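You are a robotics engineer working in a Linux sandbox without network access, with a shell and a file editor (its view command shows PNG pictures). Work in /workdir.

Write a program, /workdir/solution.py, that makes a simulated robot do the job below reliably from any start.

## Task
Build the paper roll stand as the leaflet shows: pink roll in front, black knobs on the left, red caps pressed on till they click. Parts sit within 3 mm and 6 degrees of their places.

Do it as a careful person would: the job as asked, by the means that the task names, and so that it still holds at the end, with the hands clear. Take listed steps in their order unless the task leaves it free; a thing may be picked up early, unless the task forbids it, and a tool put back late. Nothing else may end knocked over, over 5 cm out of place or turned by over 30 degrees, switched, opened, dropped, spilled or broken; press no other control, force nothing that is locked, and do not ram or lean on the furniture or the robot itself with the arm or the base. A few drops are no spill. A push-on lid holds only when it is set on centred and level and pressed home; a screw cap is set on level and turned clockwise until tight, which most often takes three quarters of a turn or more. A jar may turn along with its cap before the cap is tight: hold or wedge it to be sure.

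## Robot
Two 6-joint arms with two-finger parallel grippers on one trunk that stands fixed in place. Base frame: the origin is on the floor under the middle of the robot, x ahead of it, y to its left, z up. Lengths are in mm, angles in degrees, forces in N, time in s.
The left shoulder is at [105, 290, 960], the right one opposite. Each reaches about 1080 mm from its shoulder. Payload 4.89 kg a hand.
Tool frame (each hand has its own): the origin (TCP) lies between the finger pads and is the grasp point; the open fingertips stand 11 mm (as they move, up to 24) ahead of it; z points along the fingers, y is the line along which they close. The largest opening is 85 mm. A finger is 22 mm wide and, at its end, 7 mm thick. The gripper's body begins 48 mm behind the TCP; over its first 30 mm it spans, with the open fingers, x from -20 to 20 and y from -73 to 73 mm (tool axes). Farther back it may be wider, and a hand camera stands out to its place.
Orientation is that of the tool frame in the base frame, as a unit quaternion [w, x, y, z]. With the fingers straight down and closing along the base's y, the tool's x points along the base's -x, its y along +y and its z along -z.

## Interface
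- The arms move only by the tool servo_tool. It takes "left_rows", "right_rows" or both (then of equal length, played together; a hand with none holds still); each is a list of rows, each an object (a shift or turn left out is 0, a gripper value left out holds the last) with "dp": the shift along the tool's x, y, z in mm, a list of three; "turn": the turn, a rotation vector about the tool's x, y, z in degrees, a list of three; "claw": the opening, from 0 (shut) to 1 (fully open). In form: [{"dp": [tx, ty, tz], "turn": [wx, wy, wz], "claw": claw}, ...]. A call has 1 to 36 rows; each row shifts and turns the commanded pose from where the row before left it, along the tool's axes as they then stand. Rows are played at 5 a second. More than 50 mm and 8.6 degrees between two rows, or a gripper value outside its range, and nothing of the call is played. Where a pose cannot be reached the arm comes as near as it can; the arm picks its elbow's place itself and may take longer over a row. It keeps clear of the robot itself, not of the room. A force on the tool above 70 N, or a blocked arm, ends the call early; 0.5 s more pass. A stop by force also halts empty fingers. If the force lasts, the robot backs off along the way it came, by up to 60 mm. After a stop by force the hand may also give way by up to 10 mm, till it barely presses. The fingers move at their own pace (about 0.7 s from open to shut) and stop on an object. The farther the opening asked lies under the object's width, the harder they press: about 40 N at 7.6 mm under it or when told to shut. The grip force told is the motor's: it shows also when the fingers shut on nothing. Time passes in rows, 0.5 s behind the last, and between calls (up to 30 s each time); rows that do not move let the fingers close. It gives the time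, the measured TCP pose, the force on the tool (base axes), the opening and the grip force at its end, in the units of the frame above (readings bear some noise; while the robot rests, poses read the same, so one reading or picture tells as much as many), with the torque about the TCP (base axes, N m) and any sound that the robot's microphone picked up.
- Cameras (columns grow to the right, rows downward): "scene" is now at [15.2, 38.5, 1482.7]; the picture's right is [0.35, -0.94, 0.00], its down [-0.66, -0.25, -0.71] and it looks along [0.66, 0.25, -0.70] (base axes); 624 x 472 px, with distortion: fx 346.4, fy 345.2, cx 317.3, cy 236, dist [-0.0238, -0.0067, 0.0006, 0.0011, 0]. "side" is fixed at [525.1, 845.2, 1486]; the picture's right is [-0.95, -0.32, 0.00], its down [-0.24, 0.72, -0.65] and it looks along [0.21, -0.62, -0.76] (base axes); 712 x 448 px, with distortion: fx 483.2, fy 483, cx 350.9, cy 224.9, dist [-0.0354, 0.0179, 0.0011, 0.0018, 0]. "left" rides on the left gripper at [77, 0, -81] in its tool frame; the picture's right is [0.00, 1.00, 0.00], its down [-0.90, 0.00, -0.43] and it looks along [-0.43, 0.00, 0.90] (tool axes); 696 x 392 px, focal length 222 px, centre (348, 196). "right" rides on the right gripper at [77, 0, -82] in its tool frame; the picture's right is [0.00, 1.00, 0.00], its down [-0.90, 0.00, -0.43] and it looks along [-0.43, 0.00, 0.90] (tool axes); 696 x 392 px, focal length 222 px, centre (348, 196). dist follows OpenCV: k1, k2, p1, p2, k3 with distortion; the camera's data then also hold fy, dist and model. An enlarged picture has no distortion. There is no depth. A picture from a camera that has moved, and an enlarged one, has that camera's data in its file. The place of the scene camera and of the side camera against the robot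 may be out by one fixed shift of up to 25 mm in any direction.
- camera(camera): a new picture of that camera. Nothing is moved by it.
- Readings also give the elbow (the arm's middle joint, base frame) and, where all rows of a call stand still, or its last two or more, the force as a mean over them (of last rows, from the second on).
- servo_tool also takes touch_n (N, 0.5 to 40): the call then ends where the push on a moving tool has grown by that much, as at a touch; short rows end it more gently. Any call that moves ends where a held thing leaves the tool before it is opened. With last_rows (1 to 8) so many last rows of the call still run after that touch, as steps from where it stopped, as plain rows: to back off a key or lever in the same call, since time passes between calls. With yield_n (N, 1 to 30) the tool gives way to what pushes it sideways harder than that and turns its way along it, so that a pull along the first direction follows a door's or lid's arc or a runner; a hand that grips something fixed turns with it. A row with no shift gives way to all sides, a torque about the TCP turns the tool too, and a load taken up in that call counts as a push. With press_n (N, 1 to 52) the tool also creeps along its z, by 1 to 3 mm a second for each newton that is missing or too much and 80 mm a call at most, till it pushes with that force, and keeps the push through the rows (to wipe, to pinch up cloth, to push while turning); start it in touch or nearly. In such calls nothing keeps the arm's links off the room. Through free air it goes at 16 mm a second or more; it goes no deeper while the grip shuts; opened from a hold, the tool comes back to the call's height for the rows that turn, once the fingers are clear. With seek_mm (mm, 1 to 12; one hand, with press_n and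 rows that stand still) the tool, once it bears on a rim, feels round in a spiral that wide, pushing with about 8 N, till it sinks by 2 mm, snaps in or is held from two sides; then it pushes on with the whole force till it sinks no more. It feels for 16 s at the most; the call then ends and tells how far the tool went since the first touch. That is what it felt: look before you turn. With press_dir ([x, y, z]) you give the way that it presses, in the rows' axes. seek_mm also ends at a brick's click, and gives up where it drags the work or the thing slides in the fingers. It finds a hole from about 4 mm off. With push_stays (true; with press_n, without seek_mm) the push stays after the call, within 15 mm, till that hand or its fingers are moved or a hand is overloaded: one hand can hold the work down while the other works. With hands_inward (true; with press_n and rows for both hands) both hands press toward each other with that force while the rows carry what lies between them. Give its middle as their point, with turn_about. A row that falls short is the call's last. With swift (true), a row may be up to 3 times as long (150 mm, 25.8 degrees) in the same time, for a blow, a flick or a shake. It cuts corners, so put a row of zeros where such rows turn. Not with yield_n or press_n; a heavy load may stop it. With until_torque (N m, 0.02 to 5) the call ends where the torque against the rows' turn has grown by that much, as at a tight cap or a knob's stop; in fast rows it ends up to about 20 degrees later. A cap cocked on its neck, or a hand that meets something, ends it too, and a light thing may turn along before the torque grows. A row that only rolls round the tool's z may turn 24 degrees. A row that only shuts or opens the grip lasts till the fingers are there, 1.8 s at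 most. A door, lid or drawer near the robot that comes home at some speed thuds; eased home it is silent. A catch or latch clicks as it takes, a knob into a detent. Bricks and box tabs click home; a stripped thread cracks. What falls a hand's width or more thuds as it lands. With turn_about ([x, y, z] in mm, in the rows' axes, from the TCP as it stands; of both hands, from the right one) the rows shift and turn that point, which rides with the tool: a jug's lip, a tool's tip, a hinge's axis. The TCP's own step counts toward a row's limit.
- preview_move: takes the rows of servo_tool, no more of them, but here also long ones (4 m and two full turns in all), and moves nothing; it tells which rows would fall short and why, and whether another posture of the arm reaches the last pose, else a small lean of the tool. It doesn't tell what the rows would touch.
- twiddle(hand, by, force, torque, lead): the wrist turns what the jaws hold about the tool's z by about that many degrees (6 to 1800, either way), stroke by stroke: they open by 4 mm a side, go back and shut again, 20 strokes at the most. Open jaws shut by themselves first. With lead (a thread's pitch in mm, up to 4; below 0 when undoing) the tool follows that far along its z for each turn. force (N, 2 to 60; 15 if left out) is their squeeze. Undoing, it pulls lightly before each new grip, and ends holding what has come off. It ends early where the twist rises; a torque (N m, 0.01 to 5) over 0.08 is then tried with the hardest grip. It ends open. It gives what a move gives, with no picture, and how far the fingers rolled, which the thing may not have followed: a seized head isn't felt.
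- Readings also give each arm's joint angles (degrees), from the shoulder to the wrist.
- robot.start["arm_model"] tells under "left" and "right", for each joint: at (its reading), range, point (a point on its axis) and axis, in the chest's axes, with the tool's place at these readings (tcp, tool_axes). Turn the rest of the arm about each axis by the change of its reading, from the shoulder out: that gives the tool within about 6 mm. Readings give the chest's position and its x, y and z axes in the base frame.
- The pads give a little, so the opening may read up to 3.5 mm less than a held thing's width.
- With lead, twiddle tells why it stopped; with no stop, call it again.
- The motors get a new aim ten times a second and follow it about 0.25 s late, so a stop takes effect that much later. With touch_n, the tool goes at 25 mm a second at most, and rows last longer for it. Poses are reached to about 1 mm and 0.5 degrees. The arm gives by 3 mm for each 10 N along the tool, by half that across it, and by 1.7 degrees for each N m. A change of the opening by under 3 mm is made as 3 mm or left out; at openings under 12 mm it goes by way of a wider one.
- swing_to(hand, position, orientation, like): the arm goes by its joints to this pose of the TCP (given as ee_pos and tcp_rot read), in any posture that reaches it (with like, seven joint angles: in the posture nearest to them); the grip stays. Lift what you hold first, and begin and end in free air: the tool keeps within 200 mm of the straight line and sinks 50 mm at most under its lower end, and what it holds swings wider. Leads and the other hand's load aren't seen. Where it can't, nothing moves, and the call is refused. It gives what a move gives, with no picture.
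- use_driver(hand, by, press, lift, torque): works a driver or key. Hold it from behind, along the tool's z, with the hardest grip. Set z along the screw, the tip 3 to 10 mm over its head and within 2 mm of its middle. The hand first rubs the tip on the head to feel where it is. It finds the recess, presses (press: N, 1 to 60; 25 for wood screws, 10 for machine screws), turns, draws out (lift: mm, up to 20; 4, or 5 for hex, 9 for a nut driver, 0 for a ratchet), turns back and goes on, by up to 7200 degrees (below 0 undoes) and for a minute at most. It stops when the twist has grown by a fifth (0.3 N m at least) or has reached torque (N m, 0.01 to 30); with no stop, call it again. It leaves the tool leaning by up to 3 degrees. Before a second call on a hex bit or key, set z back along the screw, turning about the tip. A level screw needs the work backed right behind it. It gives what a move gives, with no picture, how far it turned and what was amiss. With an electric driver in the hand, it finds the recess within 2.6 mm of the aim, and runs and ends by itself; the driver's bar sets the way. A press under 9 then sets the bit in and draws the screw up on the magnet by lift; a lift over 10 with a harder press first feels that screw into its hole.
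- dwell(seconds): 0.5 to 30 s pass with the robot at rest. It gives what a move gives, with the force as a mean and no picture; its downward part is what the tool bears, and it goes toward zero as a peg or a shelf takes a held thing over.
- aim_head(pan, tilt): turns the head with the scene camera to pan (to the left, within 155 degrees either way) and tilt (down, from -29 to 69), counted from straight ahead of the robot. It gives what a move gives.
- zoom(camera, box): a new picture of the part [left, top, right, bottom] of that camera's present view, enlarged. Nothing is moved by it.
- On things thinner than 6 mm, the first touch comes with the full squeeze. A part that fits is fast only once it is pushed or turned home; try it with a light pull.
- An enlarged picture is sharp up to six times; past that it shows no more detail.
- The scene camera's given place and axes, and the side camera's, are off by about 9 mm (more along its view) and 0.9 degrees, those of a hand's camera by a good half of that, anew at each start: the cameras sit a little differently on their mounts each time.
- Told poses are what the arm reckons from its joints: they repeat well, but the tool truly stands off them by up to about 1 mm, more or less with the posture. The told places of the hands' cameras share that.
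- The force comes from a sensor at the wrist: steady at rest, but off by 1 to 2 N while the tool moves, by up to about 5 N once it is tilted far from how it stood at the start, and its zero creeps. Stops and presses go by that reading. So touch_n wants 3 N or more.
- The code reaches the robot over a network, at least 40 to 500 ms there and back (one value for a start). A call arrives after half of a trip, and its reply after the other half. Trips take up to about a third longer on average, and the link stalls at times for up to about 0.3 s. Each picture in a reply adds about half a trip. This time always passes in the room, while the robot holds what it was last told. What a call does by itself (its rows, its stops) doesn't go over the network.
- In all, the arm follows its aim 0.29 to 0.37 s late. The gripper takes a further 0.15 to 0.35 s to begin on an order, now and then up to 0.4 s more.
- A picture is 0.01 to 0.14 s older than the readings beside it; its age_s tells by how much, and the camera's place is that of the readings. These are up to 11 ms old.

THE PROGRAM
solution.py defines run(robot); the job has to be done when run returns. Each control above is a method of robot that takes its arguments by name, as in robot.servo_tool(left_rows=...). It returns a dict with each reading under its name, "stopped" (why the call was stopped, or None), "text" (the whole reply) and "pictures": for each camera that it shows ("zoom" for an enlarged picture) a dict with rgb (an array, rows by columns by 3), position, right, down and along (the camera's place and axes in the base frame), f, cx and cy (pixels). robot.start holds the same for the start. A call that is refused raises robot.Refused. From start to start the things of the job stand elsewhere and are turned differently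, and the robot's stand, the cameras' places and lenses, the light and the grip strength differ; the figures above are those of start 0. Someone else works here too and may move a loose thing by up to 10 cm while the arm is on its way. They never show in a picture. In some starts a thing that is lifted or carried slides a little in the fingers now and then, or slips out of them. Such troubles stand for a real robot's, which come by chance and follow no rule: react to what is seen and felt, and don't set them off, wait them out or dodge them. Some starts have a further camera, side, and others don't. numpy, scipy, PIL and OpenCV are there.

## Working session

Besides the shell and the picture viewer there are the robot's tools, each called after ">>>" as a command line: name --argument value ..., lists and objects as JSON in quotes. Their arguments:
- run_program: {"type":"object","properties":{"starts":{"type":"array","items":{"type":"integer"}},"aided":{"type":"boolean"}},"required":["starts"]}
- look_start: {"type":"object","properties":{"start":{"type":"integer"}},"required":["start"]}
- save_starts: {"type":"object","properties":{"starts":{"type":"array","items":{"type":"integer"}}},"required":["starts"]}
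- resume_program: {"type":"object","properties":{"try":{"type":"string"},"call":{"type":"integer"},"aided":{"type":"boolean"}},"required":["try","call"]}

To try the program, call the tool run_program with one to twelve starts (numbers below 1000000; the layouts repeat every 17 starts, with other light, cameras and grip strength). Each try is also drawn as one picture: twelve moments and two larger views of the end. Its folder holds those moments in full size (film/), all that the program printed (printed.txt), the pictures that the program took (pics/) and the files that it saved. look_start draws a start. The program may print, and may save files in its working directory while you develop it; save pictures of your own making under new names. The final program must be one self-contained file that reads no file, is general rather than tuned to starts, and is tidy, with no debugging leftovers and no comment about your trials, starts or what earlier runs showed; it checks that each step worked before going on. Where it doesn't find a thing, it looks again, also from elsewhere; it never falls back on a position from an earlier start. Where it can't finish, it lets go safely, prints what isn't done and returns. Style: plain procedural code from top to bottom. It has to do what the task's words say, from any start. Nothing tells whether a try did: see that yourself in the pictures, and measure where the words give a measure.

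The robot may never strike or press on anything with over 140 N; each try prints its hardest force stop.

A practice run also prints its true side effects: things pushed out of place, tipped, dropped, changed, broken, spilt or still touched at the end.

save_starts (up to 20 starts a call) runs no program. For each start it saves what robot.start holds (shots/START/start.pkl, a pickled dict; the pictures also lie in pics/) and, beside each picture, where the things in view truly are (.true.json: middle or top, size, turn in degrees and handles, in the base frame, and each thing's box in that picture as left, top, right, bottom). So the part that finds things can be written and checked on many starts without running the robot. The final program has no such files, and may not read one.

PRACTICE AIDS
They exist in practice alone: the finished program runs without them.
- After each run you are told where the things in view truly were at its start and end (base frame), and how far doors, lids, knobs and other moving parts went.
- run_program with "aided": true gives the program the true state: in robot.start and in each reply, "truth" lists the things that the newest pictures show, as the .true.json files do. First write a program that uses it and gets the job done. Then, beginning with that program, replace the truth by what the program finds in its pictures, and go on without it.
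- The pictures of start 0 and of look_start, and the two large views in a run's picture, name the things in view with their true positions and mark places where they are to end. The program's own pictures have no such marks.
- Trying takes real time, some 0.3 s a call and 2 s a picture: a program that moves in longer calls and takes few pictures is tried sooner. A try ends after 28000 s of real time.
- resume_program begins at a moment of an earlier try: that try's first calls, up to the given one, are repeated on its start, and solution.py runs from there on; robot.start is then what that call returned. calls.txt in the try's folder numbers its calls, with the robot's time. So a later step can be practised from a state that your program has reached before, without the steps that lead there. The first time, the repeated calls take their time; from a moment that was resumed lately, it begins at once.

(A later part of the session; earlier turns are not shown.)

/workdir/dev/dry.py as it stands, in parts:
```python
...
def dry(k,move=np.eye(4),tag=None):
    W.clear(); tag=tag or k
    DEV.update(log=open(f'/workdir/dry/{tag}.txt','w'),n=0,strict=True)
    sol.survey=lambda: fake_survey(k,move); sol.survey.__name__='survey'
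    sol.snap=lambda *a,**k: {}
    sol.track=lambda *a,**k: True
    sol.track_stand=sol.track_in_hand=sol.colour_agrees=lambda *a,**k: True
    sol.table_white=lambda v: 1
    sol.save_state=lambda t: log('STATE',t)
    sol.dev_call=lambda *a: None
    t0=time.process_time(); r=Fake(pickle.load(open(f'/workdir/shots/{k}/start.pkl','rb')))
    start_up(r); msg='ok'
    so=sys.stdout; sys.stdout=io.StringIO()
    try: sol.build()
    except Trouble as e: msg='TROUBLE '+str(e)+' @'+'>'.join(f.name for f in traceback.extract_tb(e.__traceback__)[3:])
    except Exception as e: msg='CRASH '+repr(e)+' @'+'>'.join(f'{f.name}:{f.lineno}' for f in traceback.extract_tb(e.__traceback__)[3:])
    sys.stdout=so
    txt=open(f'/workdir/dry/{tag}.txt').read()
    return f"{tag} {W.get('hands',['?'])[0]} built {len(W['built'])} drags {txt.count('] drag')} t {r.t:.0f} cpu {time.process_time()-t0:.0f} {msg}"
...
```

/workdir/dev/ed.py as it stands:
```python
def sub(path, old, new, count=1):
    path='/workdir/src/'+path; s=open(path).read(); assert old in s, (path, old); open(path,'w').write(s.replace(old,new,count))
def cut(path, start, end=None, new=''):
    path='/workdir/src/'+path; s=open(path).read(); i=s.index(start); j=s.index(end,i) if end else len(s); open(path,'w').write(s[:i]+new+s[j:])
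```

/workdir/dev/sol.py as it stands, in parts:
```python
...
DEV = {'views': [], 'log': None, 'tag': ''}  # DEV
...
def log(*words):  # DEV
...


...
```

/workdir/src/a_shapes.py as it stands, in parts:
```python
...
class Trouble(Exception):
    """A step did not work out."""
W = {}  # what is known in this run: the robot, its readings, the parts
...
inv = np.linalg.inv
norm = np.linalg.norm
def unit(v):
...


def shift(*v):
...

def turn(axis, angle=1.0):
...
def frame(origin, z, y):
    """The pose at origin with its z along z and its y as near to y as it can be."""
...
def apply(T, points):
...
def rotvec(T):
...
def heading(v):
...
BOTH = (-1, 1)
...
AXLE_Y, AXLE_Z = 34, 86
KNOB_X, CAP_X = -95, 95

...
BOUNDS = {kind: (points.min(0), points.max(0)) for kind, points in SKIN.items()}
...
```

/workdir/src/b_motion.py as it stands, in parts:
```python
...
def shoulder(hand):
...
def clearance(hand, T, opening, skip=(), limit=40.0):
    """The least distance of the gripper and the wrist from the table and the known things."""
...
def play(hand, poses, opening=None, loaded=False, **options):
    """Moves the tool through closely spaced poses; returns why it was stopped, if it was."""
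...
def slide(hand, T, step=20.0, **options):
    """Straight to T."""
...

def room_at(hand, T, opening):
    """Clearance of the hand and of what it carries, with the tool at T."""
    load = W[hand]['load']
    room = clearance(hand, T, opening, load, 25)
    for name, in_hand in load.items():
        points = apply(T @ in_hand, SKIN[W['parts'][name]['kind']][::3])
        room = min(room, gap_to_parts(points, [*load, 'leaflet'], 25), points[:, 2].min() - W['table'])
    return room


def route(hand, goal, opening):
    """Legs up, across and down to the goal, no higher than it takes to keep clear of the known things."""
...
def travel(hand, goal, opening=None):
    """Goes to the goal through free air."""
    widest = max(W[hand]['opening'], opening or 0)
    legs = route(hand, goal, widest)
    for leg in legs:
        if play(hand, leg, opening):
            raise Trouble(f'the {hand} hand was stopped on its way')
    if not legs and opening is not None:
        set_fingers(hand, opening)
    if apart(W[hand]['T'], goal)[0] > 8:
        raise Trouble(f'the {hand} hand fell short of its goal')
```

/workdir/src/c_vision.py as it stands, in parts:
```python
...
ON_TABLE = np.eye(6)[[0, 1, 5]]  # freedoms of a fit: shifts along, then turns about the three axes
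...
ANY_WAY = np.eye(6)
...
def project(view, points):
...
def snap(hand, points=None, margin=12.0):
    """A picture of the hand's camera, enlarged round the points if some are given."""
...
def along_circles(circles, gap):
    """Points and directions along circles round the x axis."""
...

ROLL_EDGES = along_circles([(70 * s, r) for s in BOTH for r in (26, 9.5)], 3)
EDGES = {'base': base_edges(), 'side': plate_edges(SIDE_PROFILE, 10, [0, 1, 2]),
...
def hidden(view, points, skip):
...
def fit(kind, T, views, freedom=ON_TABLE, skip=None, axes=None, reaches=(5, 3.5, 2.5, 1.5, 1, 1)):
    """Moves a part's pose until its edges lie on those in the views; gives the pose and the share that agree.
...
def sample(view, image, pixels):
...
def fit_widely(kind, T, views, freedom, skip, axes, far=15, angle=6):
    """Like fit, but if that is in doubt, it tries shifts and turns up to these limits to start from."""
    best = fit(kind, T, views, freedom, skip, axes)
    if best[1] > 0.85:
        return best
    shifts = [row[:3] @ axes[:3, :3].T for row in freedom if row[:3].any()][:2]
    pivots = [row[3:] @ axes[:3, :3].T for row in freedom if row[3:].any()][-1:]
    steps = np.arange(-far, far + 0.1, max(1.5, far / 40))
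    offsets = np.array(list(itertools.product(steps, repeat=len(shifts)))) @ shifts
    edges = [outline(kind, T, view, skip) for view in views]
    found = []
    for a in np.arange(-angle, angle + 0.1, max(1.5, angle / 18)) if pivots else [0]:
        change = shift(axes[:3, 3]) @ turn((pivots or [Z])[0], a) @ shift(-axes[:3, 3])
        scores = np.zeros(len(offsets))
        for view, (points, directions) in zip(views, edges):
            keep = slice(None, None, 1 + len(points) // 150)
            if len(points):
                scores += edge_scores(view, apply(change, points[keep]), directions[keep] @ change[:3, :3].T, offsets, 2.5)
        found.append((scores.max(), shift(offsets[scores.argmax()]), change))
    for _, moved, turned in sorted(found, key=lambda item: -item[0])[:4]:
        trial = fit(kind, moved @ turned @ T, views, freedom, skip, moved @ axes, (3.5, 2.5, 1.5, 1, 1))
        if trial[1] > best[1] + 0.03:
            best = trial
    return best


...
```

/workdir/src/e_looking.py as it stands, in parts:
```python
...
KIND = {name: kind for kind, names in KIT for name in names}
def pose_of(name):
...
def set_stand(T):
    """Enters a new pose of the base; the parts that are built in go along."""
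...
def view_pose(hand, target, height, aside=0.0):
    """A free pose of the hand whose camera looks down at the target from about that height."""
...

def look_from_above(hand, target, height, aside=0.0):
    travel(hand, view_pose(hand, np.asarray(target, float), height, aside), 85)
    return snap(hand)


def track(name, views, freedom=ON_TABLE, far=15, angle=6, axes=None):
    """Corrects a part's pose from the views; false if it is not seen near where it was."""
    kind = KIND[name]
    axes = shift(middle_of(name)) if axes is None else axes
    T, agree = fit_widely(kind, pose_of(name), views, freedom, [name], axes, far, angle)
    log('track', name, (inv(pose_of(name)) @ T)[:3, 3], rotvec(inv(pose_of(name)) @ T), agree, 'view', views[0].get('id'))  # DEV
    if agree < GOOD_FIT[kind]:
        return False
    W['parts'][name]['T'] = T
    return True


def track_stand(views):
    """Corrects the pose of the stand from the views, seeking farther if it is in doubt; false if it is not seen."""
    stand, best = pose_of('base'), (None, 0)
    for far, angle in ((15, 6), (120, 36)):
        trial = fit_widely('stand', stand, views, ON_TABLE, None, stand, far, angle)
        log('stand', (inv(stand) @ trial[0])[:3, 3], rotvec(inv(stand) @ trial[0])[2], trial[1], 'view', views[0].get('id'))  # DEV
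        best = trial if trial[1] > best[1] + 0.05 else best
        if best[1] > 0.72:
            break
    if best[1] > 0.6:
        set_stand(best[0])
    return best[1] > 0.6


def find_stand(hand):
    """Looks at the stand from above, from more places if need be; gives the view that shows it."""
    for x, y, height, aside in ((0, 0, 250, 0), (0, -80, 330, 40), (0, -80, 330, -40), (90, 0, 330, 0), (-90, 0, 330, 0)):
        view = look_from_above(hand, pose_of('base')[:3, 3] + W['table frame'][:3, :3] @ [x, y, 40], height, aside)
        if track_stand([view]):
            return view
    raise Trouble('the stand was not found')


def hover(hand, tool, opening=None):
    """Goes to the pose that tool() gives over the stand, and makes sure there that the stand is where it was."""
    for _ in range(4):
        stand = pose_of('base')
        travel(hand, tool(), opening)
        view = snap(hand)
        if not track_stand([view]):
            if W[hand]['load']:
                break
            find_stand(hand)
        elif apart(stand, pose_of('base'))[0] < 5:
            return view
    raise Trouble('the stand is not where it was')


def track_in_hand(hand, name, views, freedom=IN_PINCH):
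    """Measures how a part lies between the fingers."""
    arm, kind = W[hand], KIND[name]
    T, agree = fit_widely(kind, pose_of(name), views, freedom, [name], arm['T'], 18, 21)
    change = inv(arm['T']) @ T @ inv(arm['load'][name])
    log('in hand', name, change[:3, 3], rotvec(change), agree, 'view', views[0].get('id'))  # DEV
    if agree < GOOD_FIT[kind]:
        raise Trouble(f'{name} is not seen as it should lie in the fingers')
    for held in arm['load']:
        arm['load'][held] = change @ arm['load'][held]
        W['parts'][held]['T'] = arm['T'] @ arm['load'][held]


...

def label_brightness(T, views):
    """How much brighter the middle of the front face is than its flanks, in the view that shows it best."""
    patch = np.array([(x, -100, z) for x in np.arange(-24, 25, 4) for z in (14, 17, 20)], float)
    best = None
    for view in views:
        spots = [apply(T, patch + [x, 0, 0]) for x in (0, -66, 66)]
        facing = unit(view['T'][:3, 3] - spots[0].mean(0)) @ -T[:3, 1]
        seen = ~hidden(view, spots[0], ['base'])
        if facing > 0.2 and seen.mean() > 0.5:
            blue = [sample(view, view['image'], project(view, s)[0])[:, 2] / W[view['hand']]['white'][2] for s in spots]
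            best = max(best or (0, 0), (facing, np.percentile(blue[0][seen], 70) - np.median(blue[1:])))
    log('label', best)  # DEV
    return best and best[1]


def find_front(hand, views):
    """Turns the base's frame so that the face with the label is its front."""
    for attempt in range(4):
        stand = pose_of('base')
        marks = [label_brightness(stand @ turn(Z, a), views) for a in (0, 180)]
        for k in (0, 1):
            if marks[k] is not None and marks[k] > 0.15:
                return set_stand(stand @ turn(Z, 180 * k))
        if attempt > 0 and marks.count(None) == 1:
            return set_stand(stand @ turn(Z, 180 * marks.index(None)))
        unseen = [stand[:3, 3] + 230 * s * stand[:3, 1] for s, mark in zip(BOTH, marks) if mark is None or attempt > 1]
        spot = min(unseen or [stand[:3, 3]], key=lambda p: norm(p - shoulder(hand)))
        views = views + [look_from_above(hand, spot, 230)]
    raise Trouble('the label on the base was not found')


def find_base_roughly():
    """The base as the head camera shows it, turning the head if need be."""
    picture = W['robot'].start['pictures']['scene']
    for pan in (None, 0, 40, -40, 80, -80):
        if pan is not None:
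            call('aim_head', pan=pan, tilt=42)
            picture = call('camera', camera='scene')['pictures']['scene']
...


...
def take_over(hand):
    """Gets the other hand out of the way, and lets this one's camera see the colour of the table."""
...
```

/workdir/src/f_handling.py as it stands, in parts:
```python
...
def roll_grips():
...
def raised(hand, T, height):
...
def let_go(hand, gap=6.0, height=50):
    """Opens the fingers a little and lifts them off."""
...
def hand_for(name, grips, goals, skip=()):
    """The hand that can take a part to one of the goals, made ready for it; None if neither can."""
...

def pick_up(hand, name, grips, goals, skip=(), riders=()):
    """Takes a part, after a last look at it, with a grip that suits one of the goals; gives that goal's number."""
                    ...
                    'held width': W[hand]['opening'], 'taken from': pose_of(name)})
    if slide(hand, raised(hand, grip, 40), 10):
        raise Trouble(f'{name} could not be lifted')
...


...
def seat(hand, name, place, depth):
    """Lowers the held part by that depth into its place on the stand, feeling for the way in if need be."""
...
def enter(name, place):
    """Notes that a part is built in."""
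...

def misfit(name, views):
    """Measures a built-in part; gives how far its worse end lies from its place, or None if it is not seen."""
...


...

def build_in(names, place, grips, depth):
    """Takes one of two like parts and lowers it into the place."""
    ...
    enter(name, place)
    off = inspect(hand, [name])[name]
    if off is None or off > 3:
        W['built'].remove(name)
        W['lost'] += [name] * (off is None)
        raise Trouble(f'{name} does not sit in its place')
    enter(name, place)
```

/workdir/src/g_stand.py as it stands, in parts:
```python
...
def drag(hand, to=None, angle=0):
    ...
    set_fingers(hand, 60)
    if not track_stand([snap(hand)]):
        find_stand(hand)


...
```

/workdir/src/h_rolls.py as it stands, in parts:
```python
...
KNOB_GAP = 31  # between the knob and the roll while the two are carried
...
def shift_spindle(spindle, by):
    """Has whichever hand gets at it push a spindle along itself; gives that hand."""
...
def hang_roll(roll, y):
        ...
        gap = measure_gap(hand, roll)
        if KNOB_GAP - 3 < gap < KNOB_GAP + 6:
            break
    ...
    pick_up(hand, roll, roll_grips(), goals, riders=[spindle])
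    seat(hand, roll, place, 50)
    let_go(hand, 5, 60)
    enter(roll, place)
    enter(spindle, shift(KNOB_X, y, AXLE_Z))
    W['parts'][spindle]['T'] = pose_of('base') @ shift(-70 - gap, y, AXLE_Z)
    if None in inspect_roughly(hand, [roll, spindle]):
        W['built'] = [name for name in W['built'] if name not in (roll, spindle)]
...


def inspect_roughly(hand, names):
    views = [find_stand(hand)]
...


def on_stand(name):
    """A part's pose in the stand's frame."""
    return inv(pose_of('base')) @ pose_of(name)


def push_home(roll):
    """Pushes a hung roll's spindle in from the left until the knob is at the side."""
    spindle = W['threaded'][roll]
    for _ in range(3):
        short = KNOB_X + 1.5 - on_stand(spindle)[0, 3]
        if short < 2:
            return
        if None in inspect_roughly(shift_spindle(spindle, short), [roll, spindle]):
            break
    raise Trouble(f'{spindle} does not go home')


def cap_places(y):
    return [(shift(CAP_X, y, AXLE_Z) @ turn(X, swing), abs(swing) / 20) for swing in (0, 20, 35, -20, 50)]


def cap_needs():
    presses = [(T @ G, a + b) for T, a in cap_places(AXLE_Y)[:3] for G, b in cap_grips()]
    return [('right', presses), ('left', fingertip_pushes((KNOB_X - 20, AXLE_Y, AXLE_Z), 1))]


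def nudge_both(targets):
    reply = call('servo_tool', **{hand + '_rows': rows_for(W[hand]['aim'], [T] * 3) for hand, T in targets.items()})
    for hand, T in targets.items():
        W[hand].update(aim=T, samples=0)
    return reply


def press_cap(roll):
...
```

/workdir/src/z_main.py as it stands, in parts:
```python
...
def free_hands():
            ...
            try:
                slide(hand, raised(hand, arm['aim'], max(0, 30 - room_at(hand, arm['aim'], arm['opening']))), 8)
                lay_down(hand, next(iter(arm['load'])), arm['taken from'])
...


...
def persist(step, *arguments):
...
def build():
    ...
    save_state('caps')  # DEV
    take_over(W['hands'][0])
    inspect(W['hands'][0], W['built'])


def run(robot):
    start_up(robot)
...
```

```bash
cd /workdir && python - <<'E'
import sys; sys.path.insert(0,'dev')
from ed import *
# routes mind both openings
sub('b_motion.py','''def room_at(hand, T, opening):
    """Clearance of the hand and of what it carries, with the tool at T."""
    load = W[hand]['load']
    room = clearance(hand, T, opening, load, 25)
''','''def room_at(hand, T, opening=None):
    """Clearance of the hand, as it is and with that opening, and of what it carries, with the tool at T."""
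    load, now = W[hand]['load'], W[hand]['opening']
    room = clearance(hand, T, now, load, 25)
    if opening is not None and abs(opening - now) > 3:
        room = min(room, clearance(hand, T, opening, load, 25))
''')
sub('b_motion.py','''    widest = max(W[hand]['opening'], opening or 0)
    legs = route(hand, goal, widest)
    for leg in legs:
        if play(hand, leg, opening):
''','''    legs = route(hand, goal, opening)
    for leg in legs:
        if play(hand, leg, opening):
''')
sub('z_main.py',"room_at(hand, arm['aim'], arm['opening'])","room_at(hand, arm['aim'])")
sub('c_vision.py',"ROLL_EDGES = along_circles([(70 * s, r) for s in BOTH for r in (26, 9.5)], 3)","ROLL_EDGES = along_circles([(70 * s, r) for s in BOTH for r in (26, 12)], 3)")
sub('a_shapes.py',"KNOB_X, CAP_X = -95, 95","KNOB_X, CAP_X = -95, 95")

cut('e_looking.py',"def look_from_above(","def track(",'''def look_from_above(hand, target, height, aside=0.0, points=None):
    travel(hand, view_pose(hand, np.asarray(target, float), height, aside), 85)
    return snap(hand, points)


''')
cut('e_looking.py',"def track_stand(","def find_stand(",'''def track_stand(view):
    """Corrects the pose of the stand from a view, seeking farther if it is in doubt; false if it is not seen.

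    What tilt the view shows is the camera's: 'levelled' gets the camera's pose that goes with the level stand.
    """
    stand, seen, best = pose_of('base'), None, 0.0
    for far, angle in ((0, 0), (15, 6), (120, 36)):
        T = fit_widely('stand', stand, [view], ON_TABLE, None, stand, far, angle)[0]
        T, agree = fit('stand', T, [view], ANY_WAY, None, T, (2.5, 1.5, 1, 1))
        log('stand', (inv(stand) @ T)[:3, 3], rotvec(inv(stand) @ T), agree, 'view', view.get('id'))  # DEV
        if agree > best + 0.05 and T[2, 2] > np.cos(np.radians(1.5)) and abs(T[2, 3] - W['table']) < 4:
            seen, best = T, agree
        if best > 0.7:
            break
    if best < 0.58:
        return False
    pivot = np.clip(apply(inv(seen), view['tool'][:3, 3]), [-95, -75, 0], [95, 75, 50])
    set_stand(shift(apply(seen, pivot)) @ turn(Z, heading(seen[:, 0])) @ shift(-pivot))
    view['levelled'] = pose_of('base') @ inv(seen) @ view['T']
    return True


''')
sub('e_looking.py',"if track_stand([view]):","if track_stand(view):")
sub('e_looking.py',"if not track_stand([view]):","if not track_stand(view):")
sub('g_stand.py',"track_stand([snap(hand)])","track_stand(snap(hand))")
sub('c_vision.py',"    if best[1] > 0.85:\n        return best","    if best[1] > 0.85 or not far:\n        return best")
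sub('e_looking.py','''    T, agree = fit_widely(kind, pose_of(name), views, freedom, [name], arm['T'], 18, 21)
''','''    T, agree = fit_widely(kind, pose_of(name), views, freedom, [name], arm['T'], 18, 21)
    if kind == 'bar':  # it is seen edge on, so its height and pitch count only if they show clearly
        along = fit(kind, pose_of(name), views, freedom[:1], [name], arm['T'])
        log('   along', along[1], 'full', agree)  # DEV
        T, agree = along if along[1] > agree - 0.3 else (T, agree)
''')
cut('e_looking.py',"def label_brightness(","def find_base_roughly(",'''def label_brightness(T, view):
    """How much brighter the middle of the front face is than its flanks; None if the view does not show it."""
    patch = np.array([[(x, -100, z) for x in np.arange(-26, 27, 2)] for z in np.arange(13, 22)], float)
    spots = [apply(T, patch + [x, 0, 0]) for x in (0, -66, 66)]
    seen = ~hidden(view, spots[0].reshape(-1, 3), ['base']).reshape(patch.shape[:2])
    if unit(view['T'][:3, 3] - spots[0].mean((0, 1))) @ -T[:3, 1] < 0.25 or seen.mean() < 0.4:
        return None
    blue = [sample(view, view['image'], project(view, s)[0])[..., 2] / W[view['hand']]['white'][2] for s in spots]
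    log('label', np.percentile(blue[0][seen], 70), np.median(blue[1]), np.median(blue[2]), seen.mean(), 'view', view.get('id'))  # DEV
    return np.percentile(blue[0][seen], 70) - min(np.median(blue[1]), np.median(blue[2]))


def find_front(hand):
    """Turns the base's frame so that the face with the label is its front."""
    faces = sorted((pose_of('base') @ turn(Z, a) for a in (0, 180)), key=lambda T: T[:3, 1] @ (shoulder(hand) - T[:3, 3]))
    for ahead in (110, 180, 60):
        marks = []
        for T in faces:
            out = unit((T[:3, 3] - shoulder(hand)) * [1, 1, 0])
            if T[:3, 1] @ out > -0.6:
                view = look_from_above(hand, apply(T, [0, -100 - ahead, 0]) + 70 * out, 230,
                                       points=apply(T, [(-100, -100, 17), (100, -100, 17)]))
                marks.append(label_brightness(T, view))
                if (marks[-1] or 0) > 0.15:
                    return set_stand(T)
        if len(marks) == 1 and marks[0] is not None and marks[0] < 0.06:
            return set_stand(faces[1])
    raise Trouble('the label on the base was not found')


''')
sub('e_looking.py',"find_front(hand, views)\n","find_front(hand)\n")

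cut('f_handling.py',"def misfit(","def build_in(",'''def on_stand(name):
    """A part's pose in the stand's frame."""
    return inv(pose_of('base')) @ pose_of(name)


def misfit(name, views):
    """Measures a built-in part; gives how far its worse end lies from its place, infinite if it is not seen."""
    place, kind = pose_of('base') @ W['places'][name], KIND[name]
    freedom = np.eye(6)[{'side': [2, 0, 1, 5, 4, 3], 'bar': [2, 0, 1, 5, 4]}.get(kind, [0, 2, 1])]
    if not track(name, views, freedom, axes=place @ shift(np.mean(BOUNDS[kind], 0))):
        return np.inf
    ends = np.array(BOUNDS[kind])
    return norm(apply(pose_of(name), ends) - apply(place, ends), axis=1).max()


def inspect(hand, names, doubt=2.0):
    """The misfits of built-in parts, seen from two sides and, where that leaves a doubt, from more."""
    views, corners = [], np.array(list(itertools.product((-115, 115), (-85, 85), (20, 105))))
    for x, y, aside in ((-70, -120, 0), (120, 0, 0), (-130, 10, -30), (70, -130, 30)):
        target = pose_of('base')[:3, 3] + W['table frame'][:3, :3] @ [x, y, 60]
        view = look_from_above(hand, target, 220, aside, apply(pose_of('base'), corners))
        if not track_stand(view):
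            view = find_stand(hand)
        views.append((view, inv(pose_of('base')) @ view['levelled']))
        if len(views) > 1:
            misfits = [misfit(name, [dict(v, T=pose_of('base') @ T) for v, T in views]) for name in names]
            log('misfits', dict(zip(names, np.round(misfits, 1).tolist())))  # DEV
            if max(misfits) < doubt:
                break
    return misfits


''')
sub('f_handling.py','''    off = inspect(hand, [name])[name]
    if off is None or off > 3:
        W['built'].remove(name)
        W['lost'] += [name] * (off is None)
''','''    off = inspect(hand, [name])[0]
    if off > 3:
        W['built'].remove(name)
        W['lost'] += [name] * int(off == np.inf)
''')
sub('f_handling.py','''def pick_up(hand, name, grips, goals, skip=(), riders=()):''','''def pick_up(hand, name, grips, goals, skip=(), riders=(), lift=40):''')
sub('f_handling.py','''    if slide(hand, raised(hand, grip, 40), 10):''','''    if slide(hand, raised(hand, grip, lift), 10):''')
cut('h_rolls.py',"def inspect_roughly(","def push_home(")
sub('h_rolls.py',"if None in inspect_roughly(hand, [roll, spindle]):","if max(inspect(hand, [roll, spindle], 15)) > 15:")
sub('h_rolls.py',"if None in inspect_roughly(shift_spindle(spindle, short), [roll, spindle]):","if max(inspect(shift_spindle(spindle, short), [roll, spindle], 15)) > 15:")
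sub('h_rolls.py',"if KNOB_GAP - 3 < gap < KNOB_GAP + 6:","if 24 < gap < KNOB_GAP + 6:")
sub('h_rolls.py',"""    seat(hand, roll, place, 50)
""","""    aside = shift(-np.clip((29 - gap) / 2, 0, 1.5), 0, 0)
    seat(hand, roll, aside @ place, 50)
""")
sub('h_rolls.py',"pose_of('base') @ shift(-70 - gap, y, AXLE_Z)","pose_of('base') @ aside @ shift(-70 - gap, y, AXLE_Z)")
open('src/h_rolls.py','a').write('''def centre(roll):
    """Brings a capped spindle and its roll to the middle of their play between the sides."""
    spindle, hand = W['threaded'][roll], W['hands'][0]
    for _ in range(4):
        if max(inspect(hand, [roll, spindle], 5)) > 6:
            break
        if on_stand(spindle)[0, 3] < KNOB_X - 1:
            hand = shift_spindle(spindle, KNOB_X + 0.5 - on_stand(spindle)[0, 3])
        elif abs(on_stand(roll)[0, 3]) > 1.5:
            goals = [(pose_of('base') @ W['places'][roll], 0)]
            hand = hand_for(roll, roll_grips(), goals, [spindle])
            if hand is None:
                break
            off = on_stand(roll)[0, 3]
            pick_up(hand, roll, roll_grips(), goals, [spindle], lift=1.5)
            slide(hand, shift(-off * pose_of('base')[:3, 0]) @ W[hand]['aim'], 2)
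            slide(hand, shift(0, 0, -1.5) @ W[hand]['aim'])
            let_go(hand, 5, 60)
            enter(roll, W['places'][roll])
        else:
            return
    raise Trouble(f'the {roll} does not hang in the middle')


''')
sub('z_main.py',"""    take_over(W['hands'][0])
    inspect(W['hands'][0], W['built'])
""","""    take_over(W['hands'][0])
    for roll in ('brown roll', 'pink roll'):
        persist(centre, roll)
    inspect(W['hands'][0], W['built'])
""")
s=open('dev/dry.py').read()
s=s.replace("sol.track_stand=sol.track_in_hand=","sol.track_stand=lambda v: v.update(levelled=np.eye(4)) is None\n    sol.track_in_hand=")
open('dev/dry.py','w').write(s)
E
python dev/build.py; export OMP_NUM_THREADS=1 OPENBLAS_NUM_THREADS=1; timeout 570 python dev/dry.py 0 9
```

```text
1922 lines
0 left built 10 drags 0 t 503 cpu 20 ok
9 right built 10 drags 1 t 518 cpu 30 ok
```

>>> run_program --starts '[17,18]'

```text
start 17: the program ran to its end; ended at 758 s after 338 calls; force stops 0; side effects: none; picture: runs/017_start17/film.png
truly, at the start (base frame, mm): roll stand base middle [820.0, 215.0, 752.0], turned -91.0 degrees; slotted side middle [798.0, 38.0, 787.0], turned -98.0 degrees; notched bar middle [661.0, 184.0, 751.0], turned -91.0 degrees; slotted side middle [732.0, -10.0, 787.0], turned -90.0 degrees; notched bar middle [692.0, 220.0, 751.0], turned -90.0 degrees; pink bag paper roll middle [880.0, 499.0, 775.0], turned -114.0 degrees; spindle middle [652.0, 503.0, 762.0], turned 9.0 degrees; brown bag paper roll middle [849.0, 431.0, 775.0], turned -114.0 degrees; spindle middle [699.0, 511.0, 762.0], turned -170.0 degrees; spindle cap middle [680.0, -65.0, 751.0], turned -75.0 degrees; spindle cap middle [860.0, -48.0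, 751.0], turned 64.0 degrees; spindle rest middle [675.0, 507.0, 751.0], turned 10.0 degrees; blue sleeve middle [667.0, -245.0, 774.0], turned -90.0 degrees; pink sleeve middle [755.0, -245.0, 774.0], turned -90.0 degrees; plain tube middle [667.0, -330.0, 787.0], turned -90.0 degrees
truly, at the end (base frame, mm): roll stand base middle [820.0, 215.0, 752.0], turned -91.0 degrees; slotted side middle [822.0, 298.0, 797.0], turned -91.0 degrees; notched bar middle [750.0, 217.0, 786.0], turned -91.0 degrees; slotted side middle [819.0, 132.0, 797.0], turned -91.0 degrees; notched bar middle [892.0, 214.0, 786.0], turned -91.0 degrees; pink bag paper roll middle [787.0, 215.0, 824.0], turned 179.0 degrees; spindle middle [787.0, 220.0, 826.0], turned -1.0 degrees; brown bag paper roll middle [855.0, 213.0, 824.0], turned 179.0 degrees; spindle middle [855.0, 219.0, 826.0], turned -1.0 degrees; spindle cap middle [785.0, 110.0, 826.0], turned 179.0 degrees; spindle cap middle [853.0, 109.0, 826.0], turned -1.0 degrees; paper roll stand leaflet middle [1077.0, 161.0, 873.0], turned -96.0 degrees; plain tube middle [667.0, -330.0, 787.0], turned -90.0 degrees; roll cradle middle [865.0, 465.0, 750.0], turned -114.0 degrees; spindle rest middle [675.0, 507.0, 751.0], turned 10.0 degrees; blue sleeve middle [667.0, -245.0, 774.0], turned -90.0 degrees

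start 18: the program ran to its end; ended at 368 s after 162 calls; force stops 0; side effects: none; picture: runs/017_start18/film.png
truly, at the start (base frame, mm): roll stand base middle [821.0, 226.0, 752.0], turned -91.0 degrees; slotted side middle [716.0, 40.0, 787.0], turned -98.0 degrees; notched bar middle [650.0, 198.0, 751.0], turned -87.0 degrees; slotted side middle [732.0, -10.0, 787.0], turned -90.0 degrees; notched bar middle [692.0, 220.0, 751.0], turned -90.0 degrees; pink bag paper roll middle [858.0, 483.0, 775.0], turned -105.0 degrees; spindle middle [660.0, 500.0, 762.0], turned 4.0 degrees; brown bag paper roll middle [839.0, 411.0, 775.0], turned -105.0 degrees; spindle middle [708.0, 504.0, 762.0], turned -175.0 degrees; spindle cap middle [734.0, -107.0, 751.0], turned 2.0 degrees; spindle cap middle [857.0, 56.0, 751.0], turned 162.0 degrees; blue sleeve middle [667.0, -245.0, 774.0], turned -90.0 degrees; pink sleeve middle [755.0, -245.0, 774.0], turned -90.0 degrees; plain tube middle [667.0, -330.0, 787.0], turned -90.0 degrees; spindle rest middle [684.0, 502.0, 751.0], turned 4.0 degrees; green sleeve middle [843.0, -245.0, 774.0], turned -90.0 degrees
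truly, at the end (base frame, mm): roll stand base middle [819.0, 226.0, 752.0], turned -90.0 degrees; slotted side middle [819.0, 309.0, 798.0], turned -90.0 degrees; notched bar middle [637.0, 253.0, 751.0], turned -86.0 degrees; slotted side middle [819.0, 150.0, 808.0], turned -91.0 degrees; notched bar middle [890.0, 227.0, 793.0], turned -90.0 degrees; pink bag paper roll middle [858.0, 483.0, 775.0], turned -105.0 degrees; spindle middle [660.0, 500.0, 762.0], turned 4.0 degrees; brown bag paper roll middle [839.0, 411.0, 775.0], turned -105.0 degrees; spindle middle [708.0, 504.0, 762.0], turned -175.0 degrees; spindle cap middle [734.0, -107.0, 751.0], turned 2.0 degrees; spindle cap middle [857.0, 56.0, 751.0], turned 162.0 degrees; spindle rest middle [684.0, 502.0, 751.0], turned 4.0 degrees; roll cradle middle [849.0, 447.0, 750.0], turned -105.0 degrees; plain tube middle [667.0, -330.0, 787.0], turned -90.0 degrees; blue sleeve middle [667.0, -245.0, 774.0], turned -90.0 degrees; tube carrier middle [697.0, -520.0, 754.0], turned -90.0 degrees
build_in: bar 2 has been moved
build_in: bar 2 has been moved
build_in: bar 2 has been moved
build_in: bar 2 has been moved
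build_in: bar 2 does not go into its place
build_in: the stand is not where it was
not done: the stand is not where it was
```

```bash
cd /workdir; wc -l src/*.py; cat runs/017_start18/log.txt | cut -c1-220 | head -300
```

```text
  218 src/a_shapes.py
  188 src/b_motion.py
  275 src/c_vision.py
  141 src/d_search.py
  248 src/e_looking.py
  296 src/f_handling.py
  142 src/g_stand.py
  282 src/h_rolls.py
   38 src/y_dev.py
   93 src/z_main.py
 1921 total
[0|0] search base [845.86 240.47 740.  ] [0.88 0.88 0.88 0.88 0.88 0.88 0.71 0.7  0.7  0.67]
[5|2] camera left [-1.21 -2.04  2.22] [0.25 0.04 0.22] 0.99
[5|3] camera right [ 0.33 -3.57 -8.52] [-0.27 -0.25 -0.01] 0.99
[17|9] search base [821.29 225.4  740.  ] [0.96 0.96 0.41 0.41 0.4  0.37 0.36 0.3  0.23 0.22]
[17|9] table 740.02
[17|9] search bar 1 [692.43 219.82 740.02] [0.84 0.72 0.7  0.65 0.63 0.51]
[17|9] search bar 2 [649.77 197.95 740.02] [0.7  0.65 0.63 0.51]
[17|9] search pink roll [858.77 483.67 774.94] [0.71 0.7  0.34 0.33 0.29 0.26 0.26 0.24 0.23 0.21]
[17|9] search side 1 [717.09  39.58 740.02] [0.83 0.83 0.83 0.75 0.75 0.42 0.37 0.33 0.33 0.29]
[17|9] search side 2 [732.89 -10.69 740.02] [0.83 0.83 0.46 0.33 0.29]
[17|9] search brown roll [839.22 411.06 774.62] [0.82 0.82 0.82 0.4  0.4  0.39 0.33 0.32]
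[17|9] search spindle 1 [653.5  591.45 762.02] [0.69 0.66 0.3  0.28 0.26 0.22 0.2  0.2  0.17]
[17|9] search spindle 2 [701.48 594.86 762.02] [0.66 0.3  0.26 0.22 0.2  0.2  0.17]
[17|9] search cap 1 [858.32  54.76 740.02] [0.77 0.74 0.64 0.57]
[17|9] search cap 2 [ 734.95 -108.47  740.02] [0.74 0.64 0.57]
[17|9] track base [0. 0. 0.] [ 0.  0. -0.] 0.96 view 3
[17|9] track bar 1 [0. 0. 0.] [ 0.  0. -0.] 0.84 view 3
[17|9] track bar 2 [0. 0. 0.] [ 0.  0. -0.] 0.7 view 3
[17|9] track pink roll [0.09 0.03 0.06] [ 0.    0.   -0.01] 0.77 view 3
[17|9] track side 1 [ 0. -0.  0.] [0. 0. 0.] 0.83 view 3
[17|9] track side 2 [-0. -0.  0.] [0. 0. 0.] 0.83 view 3
[17|9] track brown roll [ 0. -0.  0.] [ 0.  0. -0.] 0.82 view 3
[17|9] track spindle 1 [ 0.01 -0.    0.  ] [ 0.  0. -0.] 0.7 view 3
[17|9] track spindle 2 [-0.  0.  0.] [0. 0. 0.] 0.66 view 3
[17|9] track cap 1 [ 0. -0. -0.] [-0.  0. -0.] 0.77 view 3
[17|9] track cap 2 [ 0.  0. -0.] [ 0. -0.  0.] 0.74 view 3
[44|11] label 0.64 0.29 0.3 1.0 view 6
[44|11] grip side 1 36 0.07 [ 0.    0.   88.15] z [ 0.  0. -1.] room 4.27 8
[44|11] grip side 1 36 0.07 [ 0.    0.   88.15] z [ 0.  0. -1.] room 4.27 8
[46|12] grip side 1 36 0.07 [ 0.    0.   88.15] z [ 0.  0. -1.] room 4.27 8
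[48|14] track side 1 [ 0.42  0.14 -0.  ] [0.   0.   0.12] 0.82 view 7
[52|16]     left {'touch_n': 6} [716.5  39.9 827.9] F [-0.2 -0.8  0. ] w 28.4 
[54|17] closed 20.0 F [-0.2 -0.5 -0.2] 23.1
[57|18] lifted side 1 F [-0.2 -0.7 -1.6] [0.11, -0.04, 0.0]
[64|22] stand [-0.38 -0.45  0.63] [0.01 0.02 0.03] 0.97 view 8
[64|22] in hand side 1 [-0.22 -0.   -0.47] [-0.  0.  0.] 0.79 view 8
[68|24]     left {'touch_n': 5} [821.1 308.7 849.4] F [ 0.6  0.3 -2.3] w 20.0 stopped in row 5 (left hand): the force on the tool changed by as much as was asked
[68|24] seat side 1 [-0.06 -0.21 11.21]
[71|27] stand [ 0.45  0.36 -0.19] [-0.01 -0.06 -0.01] 0.98 view 9
[71|27] in hand side 1 [ 0.02 -0.   -0.06] [-0. -0.  0.] 0.8 view 9
[76|29]     left {'touch_n': 5} [821.3 308.6 838.2] F [-0.1 -1.  -1. ] w 20.0 stopped in row 8 (left hand): the force on the tool changed by as much as was asked
[76|29] seat side 1 [ 0.24 -0.    0.34]
[82|33] stand [-0.23  0.69  0.04] [ 0.16 -0.04  0.06] 0.88 view 10
[85|35] stand [-0.12 -0.72  0.12] [ 0.11 -0.04 -0.16] 0.89 view 11
[85|35] track side 1 [0.04 0.04 0.06] [-0.03 -0.09 -0.08] 0.88 view 10
[85|35] misfits {'side 1': 0.1}
[85|35] grip side 2 48 0.16 [ 0.    0.   88.15] z [ 0.  0. -1.] room 8 8
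[85|35] grip side 2 48 0.16 [ 0.    0.   88.15] z [ 0.  0. -1.] room 8 8
[87|36] grip side 2 48 0.16 [ 0.    0.   88.15] z [ 0.  0. -1.] room 8 8
[90|38] track side 2 [ 0.4  -0.04  0.  ] [ 0.    0.   -0.05] 0.8 view 12
[94|40]     left {'touch_n': 6} [732.9 -10.3 827.5] F [ 0.1  0.2 -0.5] w 31.2 
[96|41] closed 20.0 F [ 0.4  0.4 -0.3] 23.5
[98|42] lifted side 2 F [ 0.3 -0.6 -2. ] [0.11, 0.04, 0.0]
[101|44] stand [ 0.37  0.25 -0.31] [ 0.12 -0.06 -0.07] 0.88 view 13
[101|44] in hand side 2 [ 0.17 -0.   -0.52] [-0.   -0.02 -0.  ] 0.84 view 13
[106|46]     left {'touch_n': 5} [820.4 142.6 837.8] F [ 0.1 -0.5 -1. ] w 20.0 stopped in row 8 (left hand): the force on the tool changed by as much as was asked
[106|46] seat side 2 [-0.05 -0.17  0.36]
[112|50] stand [ 0.35  0.23 -0.29] [ 0.07  0.   -0.01] 0.85 view 14
[116|52] stand [-0.35 -0.58  0.45] [ 0.   -0.04  0.11] 0.76 view 15
[116|52] track side 2 [-0.25  0.17  0.05] [ 0.11  0.14 -0.25] 0.77 view 14
[116|52] misfits {'side 2': 0.7}
[116|52] grip bar 1 172 0.85 [ 0.    0.   28.84] z [ 0.  0. -1.] room 5.87 8
[116|52] grip bar 1 172 0.85 [ 0.    0.   28.84] z [ 0.  0. -1.] room 5.87 8
[118|53] grip bar 1 172 0.85 [ 0.    0.   28.84] z [ 0.  0. -1.] room 5.87 8
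[121|55] track bar 1 [ 0.11 -0.36  0.  ] [0.   0.   0.04] 0.89 view 16
[126|57]     left {'touch_n': 6} [692.9 219.9 768.5] F [-0.1 -0.6 -0.6] w 22.4 
[128|58] closed 12.0 F [ 0.  -0.4 -0.6] 26.1
[130|59] lifted bar 1 F [ 0.2  0.2 -2.6] [-0.02, 0.01, -0.01]
[137|63] stand [0.05 0.62 0.02] [ 0.22  0.09 -0.07] 0.84 view 17
[137|63]    along 0.76 full 0.93
[137|63] in hand bar 1 [-0.04  0.   -0.  ] [ 0. -0.  0.] 0.76 view 17
[142|65]     left {'touch_n': 5} [892.3 224.3 803.8] F [-0.1 -1.   0.4] w 12.0 stopped in row 10 (left hand): the force on the tool changed by as much as was asked
[142|65] seat bar 1 [-0.28 -0.09 -0.29]
[149|69] stand [-0.38  0.86 -0.32] [0.17 0.05 0.13] 0.83 view 18
[153|71] stand [ 0.31 -0.5   0.12] [ 0.1  -0.05 -0.12] 0.75 view 19
[153|71] track bar 1 [-0.35 -0.51 -0.59] [-0.   -0.07 -0.13] 0.87 view 18
[153|71] misfits {'bar 1': 0.9}
[153|71] grip bar 2 180 0.82 [ 0.    0.   28.84] z [ 0.  0. -1.] room 6.59 8
[153|71] grip bar 2 180 0.82 [ 0.    0.   28.84] z [ 0.  0. -1.] room 6.59 8
[155|72] grip bar 2 180 0.82 [ 0.    0.   28.84] z [ 0.  0. -1.] room 6.59 8
[160|75] track bar 2 [12.59  9.23  0.  ] [0.   0.   0.55] 0.54 view 20
[160|75] TROUBLE bar 2 has been moved
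[170|80] stand [-0.24 -0.23  0.19] [0.01 0.12 0.14] 0.8 view 21
[170|80] grip bar 2 180 0.82 [ 0.    0.   28.84] z [ 0.  0. -1.] room 6.59 8
[170|80] grip bar 2 180 0.82 [ 0.    0.   28.84] z [ 0.  0. -1.] room 6.59 8
[172|81] grip bar 2 180 0.82 [ 0.    0.   28.84] z [ 0.  0. -1.] room 6.59 8
[175|83] track bar 2 [13.   -0.05  0.  ] [ 0.    0.   -0.13] 0.74 view 22
[175|83] TROUBLE bar 2 has been moved
[185|88] stand [-0.11  0.37 -0.22] [ 0.05  0.15 -0.08] 0.82 view 23
[185|88] grip bar 2 180 0.83 [ 0.    0.   28.84] z [ 0.  0. -1.] room 6.59 8
[185|88] grip bar 2 180 0.83 [ 0.    0.   28.84] z [ 0.  0. -1.] room 6.59 8
[187|89] grip bar 2 180 0.83 [ 0.    0.   28.84] z [ 0.  0. -1.] room 6.59 8
[191|91] track bar 2 [12.31 -0.01  0.  ] [ 0.    0.   -0.07] 0.76 view 24
[191|91] TROUBLE bar 2 has been moved
[201|96] stand [ 0.17 -0.16  0.15] [0.03 0.12 0.11] 0.81 view 25
[201|96] grip bar 2 180 0.83 [ 0.    0.   28.84] z [ 0.  0. -1.] room 6.59 8
[201|96] grip bar 2 180 0.83 [ 0.    0.   28.84] z [ 0.  0. -1.] room 6.59 8
[203|97] grip bar 2 180 0.83 [ 0.    0.   28.84] z [ 0.  0. -1.] room 6.59 8
[206|99] track bar 2 [15.06 -0.02  0.  ] [0.   0.   0.06] 0.81 view 26
[206|99] TROUBLE bar 2 has been moved
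[216|104] stand [-0.04  0.06 -0.33] [0.02 0.08 0.04] 0.8 view 27
[216|104] grip bar 2 180 0.84 [ 0.    0.   28.84] z [ 0.  0. -1.] room 6.59 8
[216|104] grip bar 2 180 0.84 [ 0.    0.   28.84] z [ 0.  0. -1.] room 6.59 8
[218|105] grip bar 2 180 0.84 [ 0.    0.   28.84] z [ 0.  0. -1.] room 6.59 8
[222|107] track bar 2 [ 2.16 -0.01  0.  ] [0.   0.   0.01] 0.85 view 28
[227|109]     left {'touch_n': 6} [637.6 252.1 768.5] F [ 0.8 -0.3 -0.3] w 22.4 
[228|110] closed 12.0 F [ 0.9 -0.1 -0.3] 25.3
[231|111] lifted bar 2 F [ 0.3 -0.2 -2.1] [0.02, 0.04, -0.01]
[233|113] stand [-0.16  0.28  0.35] [ 0.21  0.2  -0.22] 0.86 view 29
[233|113]    along 0.79 full 0.87
[233|113] in hand bar 2 [0.71 0.   0.  ] [ 0.  0. -0.] 0.79 view 29
[238|115]     left {'touch_n': 5} [750.9 224.6 811.6] F [ 0.2 -0.3  0. ] w 12.0 stopped in row 8 (left hand): the force on the tool changed by as much as was asked
[238|115] seat bar 2 [-0.44 -0.75  7.78]
[242|118] stand [-0.31  0.15  0.33] [ 0.17  0.2  -0.05] 0.82 view 30
[242|118]    along 0.75 full 0.83
[242|118] in hand bar 2 [0.93 0.   0.  ] [ 0.  0. -0.] 0.75 view 30
[246|120]     left {'touch_n': 5} [750.7 224.5 811.8] F [ 0.  -0.5 -0.3] w 12.0 stopped in row 8 (left hand): the force on the tool changed by as much as was asked
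[246|120] seat bar 2 [ 0.15 -0.59  7.85]
[264|121]     left {'press_n': 10, 'seek_mm': 4, 'press_dir': [0.0056254288589301675, -0.00568944511906024, 0.9999679918699349]} [749.4 229.7 810. ] F [-0.9 -0.1  4.8] w 12.4 the left tool went since the first touch: [-1
[264|121] seek bar 2 [5.33 0.77 6.05]
[268|124] stand [-0.61 -0.64 -0.59] [0.17 0.44 0.48] 0.6 view 31
[268|124] stand [-0.61 -0.64 -0.59] [0.17 0.44 0.48] 0.6 view 31
[268|124] stand [-0.61 -0.64 -0.59] [0.17 0.44 0.48] 0.6 view 31
[268|124]    along 0.64 full 0.71
[268|124] in hand bar 2 [ 3.04 -0.   -0.  ] [ 0.  0. -0.] 0.64 view 31
[276|126]     left {'touch_n': 5} [749.8 221.4 825. ] F [ 0.2  0.4 -1.6] w 12.0 stopped in row 4 (left hand): the force on the tool changed by as much as was asked
[276|126] seat bar 2 [ 0.19 -0.69 21.78]
[285|127]     left {'press_n': 10, 'seek_mm': 4, 'press_dir': [0.014162832566513305, -0.014122824564912985, 0.9997999599919986]} [747.8 220.8 816.6] F [ 1.3 -0.7 -2.2] w 12.0 the left tool went since the first touch: [-2
[285|127] seek bar 2 [-0.42  1.36 13.38]
[287|128] TROUBLE bar 2 does not go into its place
[291|131]    along 0.56 full 0.7
[291|131] in hand bar 2 [1.91 0.   0.  ] [ 0. -0.  0.] 0.56 view 32
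[296|133]     left {'touch_n': 4} [637.5 244.9 766.7] F [ 0.3 -0.1  1.3] w 12.0 stopped in row 5 (left hand): the force on the tool changed by as much as was asked
[309|140] stand [ 0.21 -0.65  1.23] [ 0.5  -0.07  0.04] 0.5 view 33
[309|140] stand [ 0.21 -0.65  1.23] [ 0.5  -0.07  0.04] 0.5 view 33
[309|140] stand [ 0.21 -0.65  1.23] [ 0.5  -0.07  0.04] 0.5 view 33
[317|142] stand [ 0.17 -0.38  1.68] [0.43 0.08 0.36] 0.56 view 34
[317|142] stand [ 0.17 -0.38  1.68] [0.43 0.08 0.36] 0.56 view 34
[317|142] stand [ 0.17 -0.38  1.68] [0.43 0.08 0.36] 0.56 view 34
[326|144] stand [ 0.   -0.76  2.02] [ 0.74  0.09 -0.01] 0.59 view 35
[326|144] stand [ 0.   -0.76  2.02] [ 0.74  0.09 -0.01] 0.59 view 35
[326|144] stand [ 0.   -0.76  2.02] [ 0.74  0.09 -0.01] 0.59 view 35
[326|144] grip bar 2 180 0.84 [ 0.    0.   28.84] z [ 0.  0. -1.] room 6.59 8
[326|144] grip bar 2 180 0.84 [ 0.    0.   28.84] z [ 0.  0. -1.] room 6.59 8
[333|145] grip bar 2 180 0.84 [ 0.    0.   28.84] z [ 0.  0. -1.] room 6.59 8
[336|147] track bar 2 [ 2.03 -0.21  0.  ] [ 0.    0.   -0.26] 0.91 view 36
[341|149]     left {'touch_n': 6} [637.2 254.7 767.8] F [ 0.6 -0.9 -0.3] w 22.8 
[342|150] closed 12.0 F [ 0.7 -1.  -0.2] 22.2
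[345|151] lifted bar 2 F [ 0.1 -0.1 -2. ] [0.02, 0.01, -0.01]
[347|153] stand [-0.18  0.76 -0.84] [0.22 0.35 0.03] 0.49 view 37
[347|153] stand [-0.18  0.76 -0.84] [0.22 0.35 0.03] 0.49 view 37
[347|153] stand [-0.18  0.76 -0.84] [0.22 0.35 0.03] 0.49 view 37
[347|153] TROUBLE the stand is not where it was
[356|156]    along 0.73 full 0.88
[356|156] in hand bar 2 [1.02 0.   0.  ] [-0.  0. -0.] 0.73 view 38
[360|158]     left {'touch_n': 4} [637.7 253.8 768. ] F [ 0.4 -0.6 -0.3] w 12.0 stopped in row 5 (left hand): the force on the tool changed by as much as was asked
```

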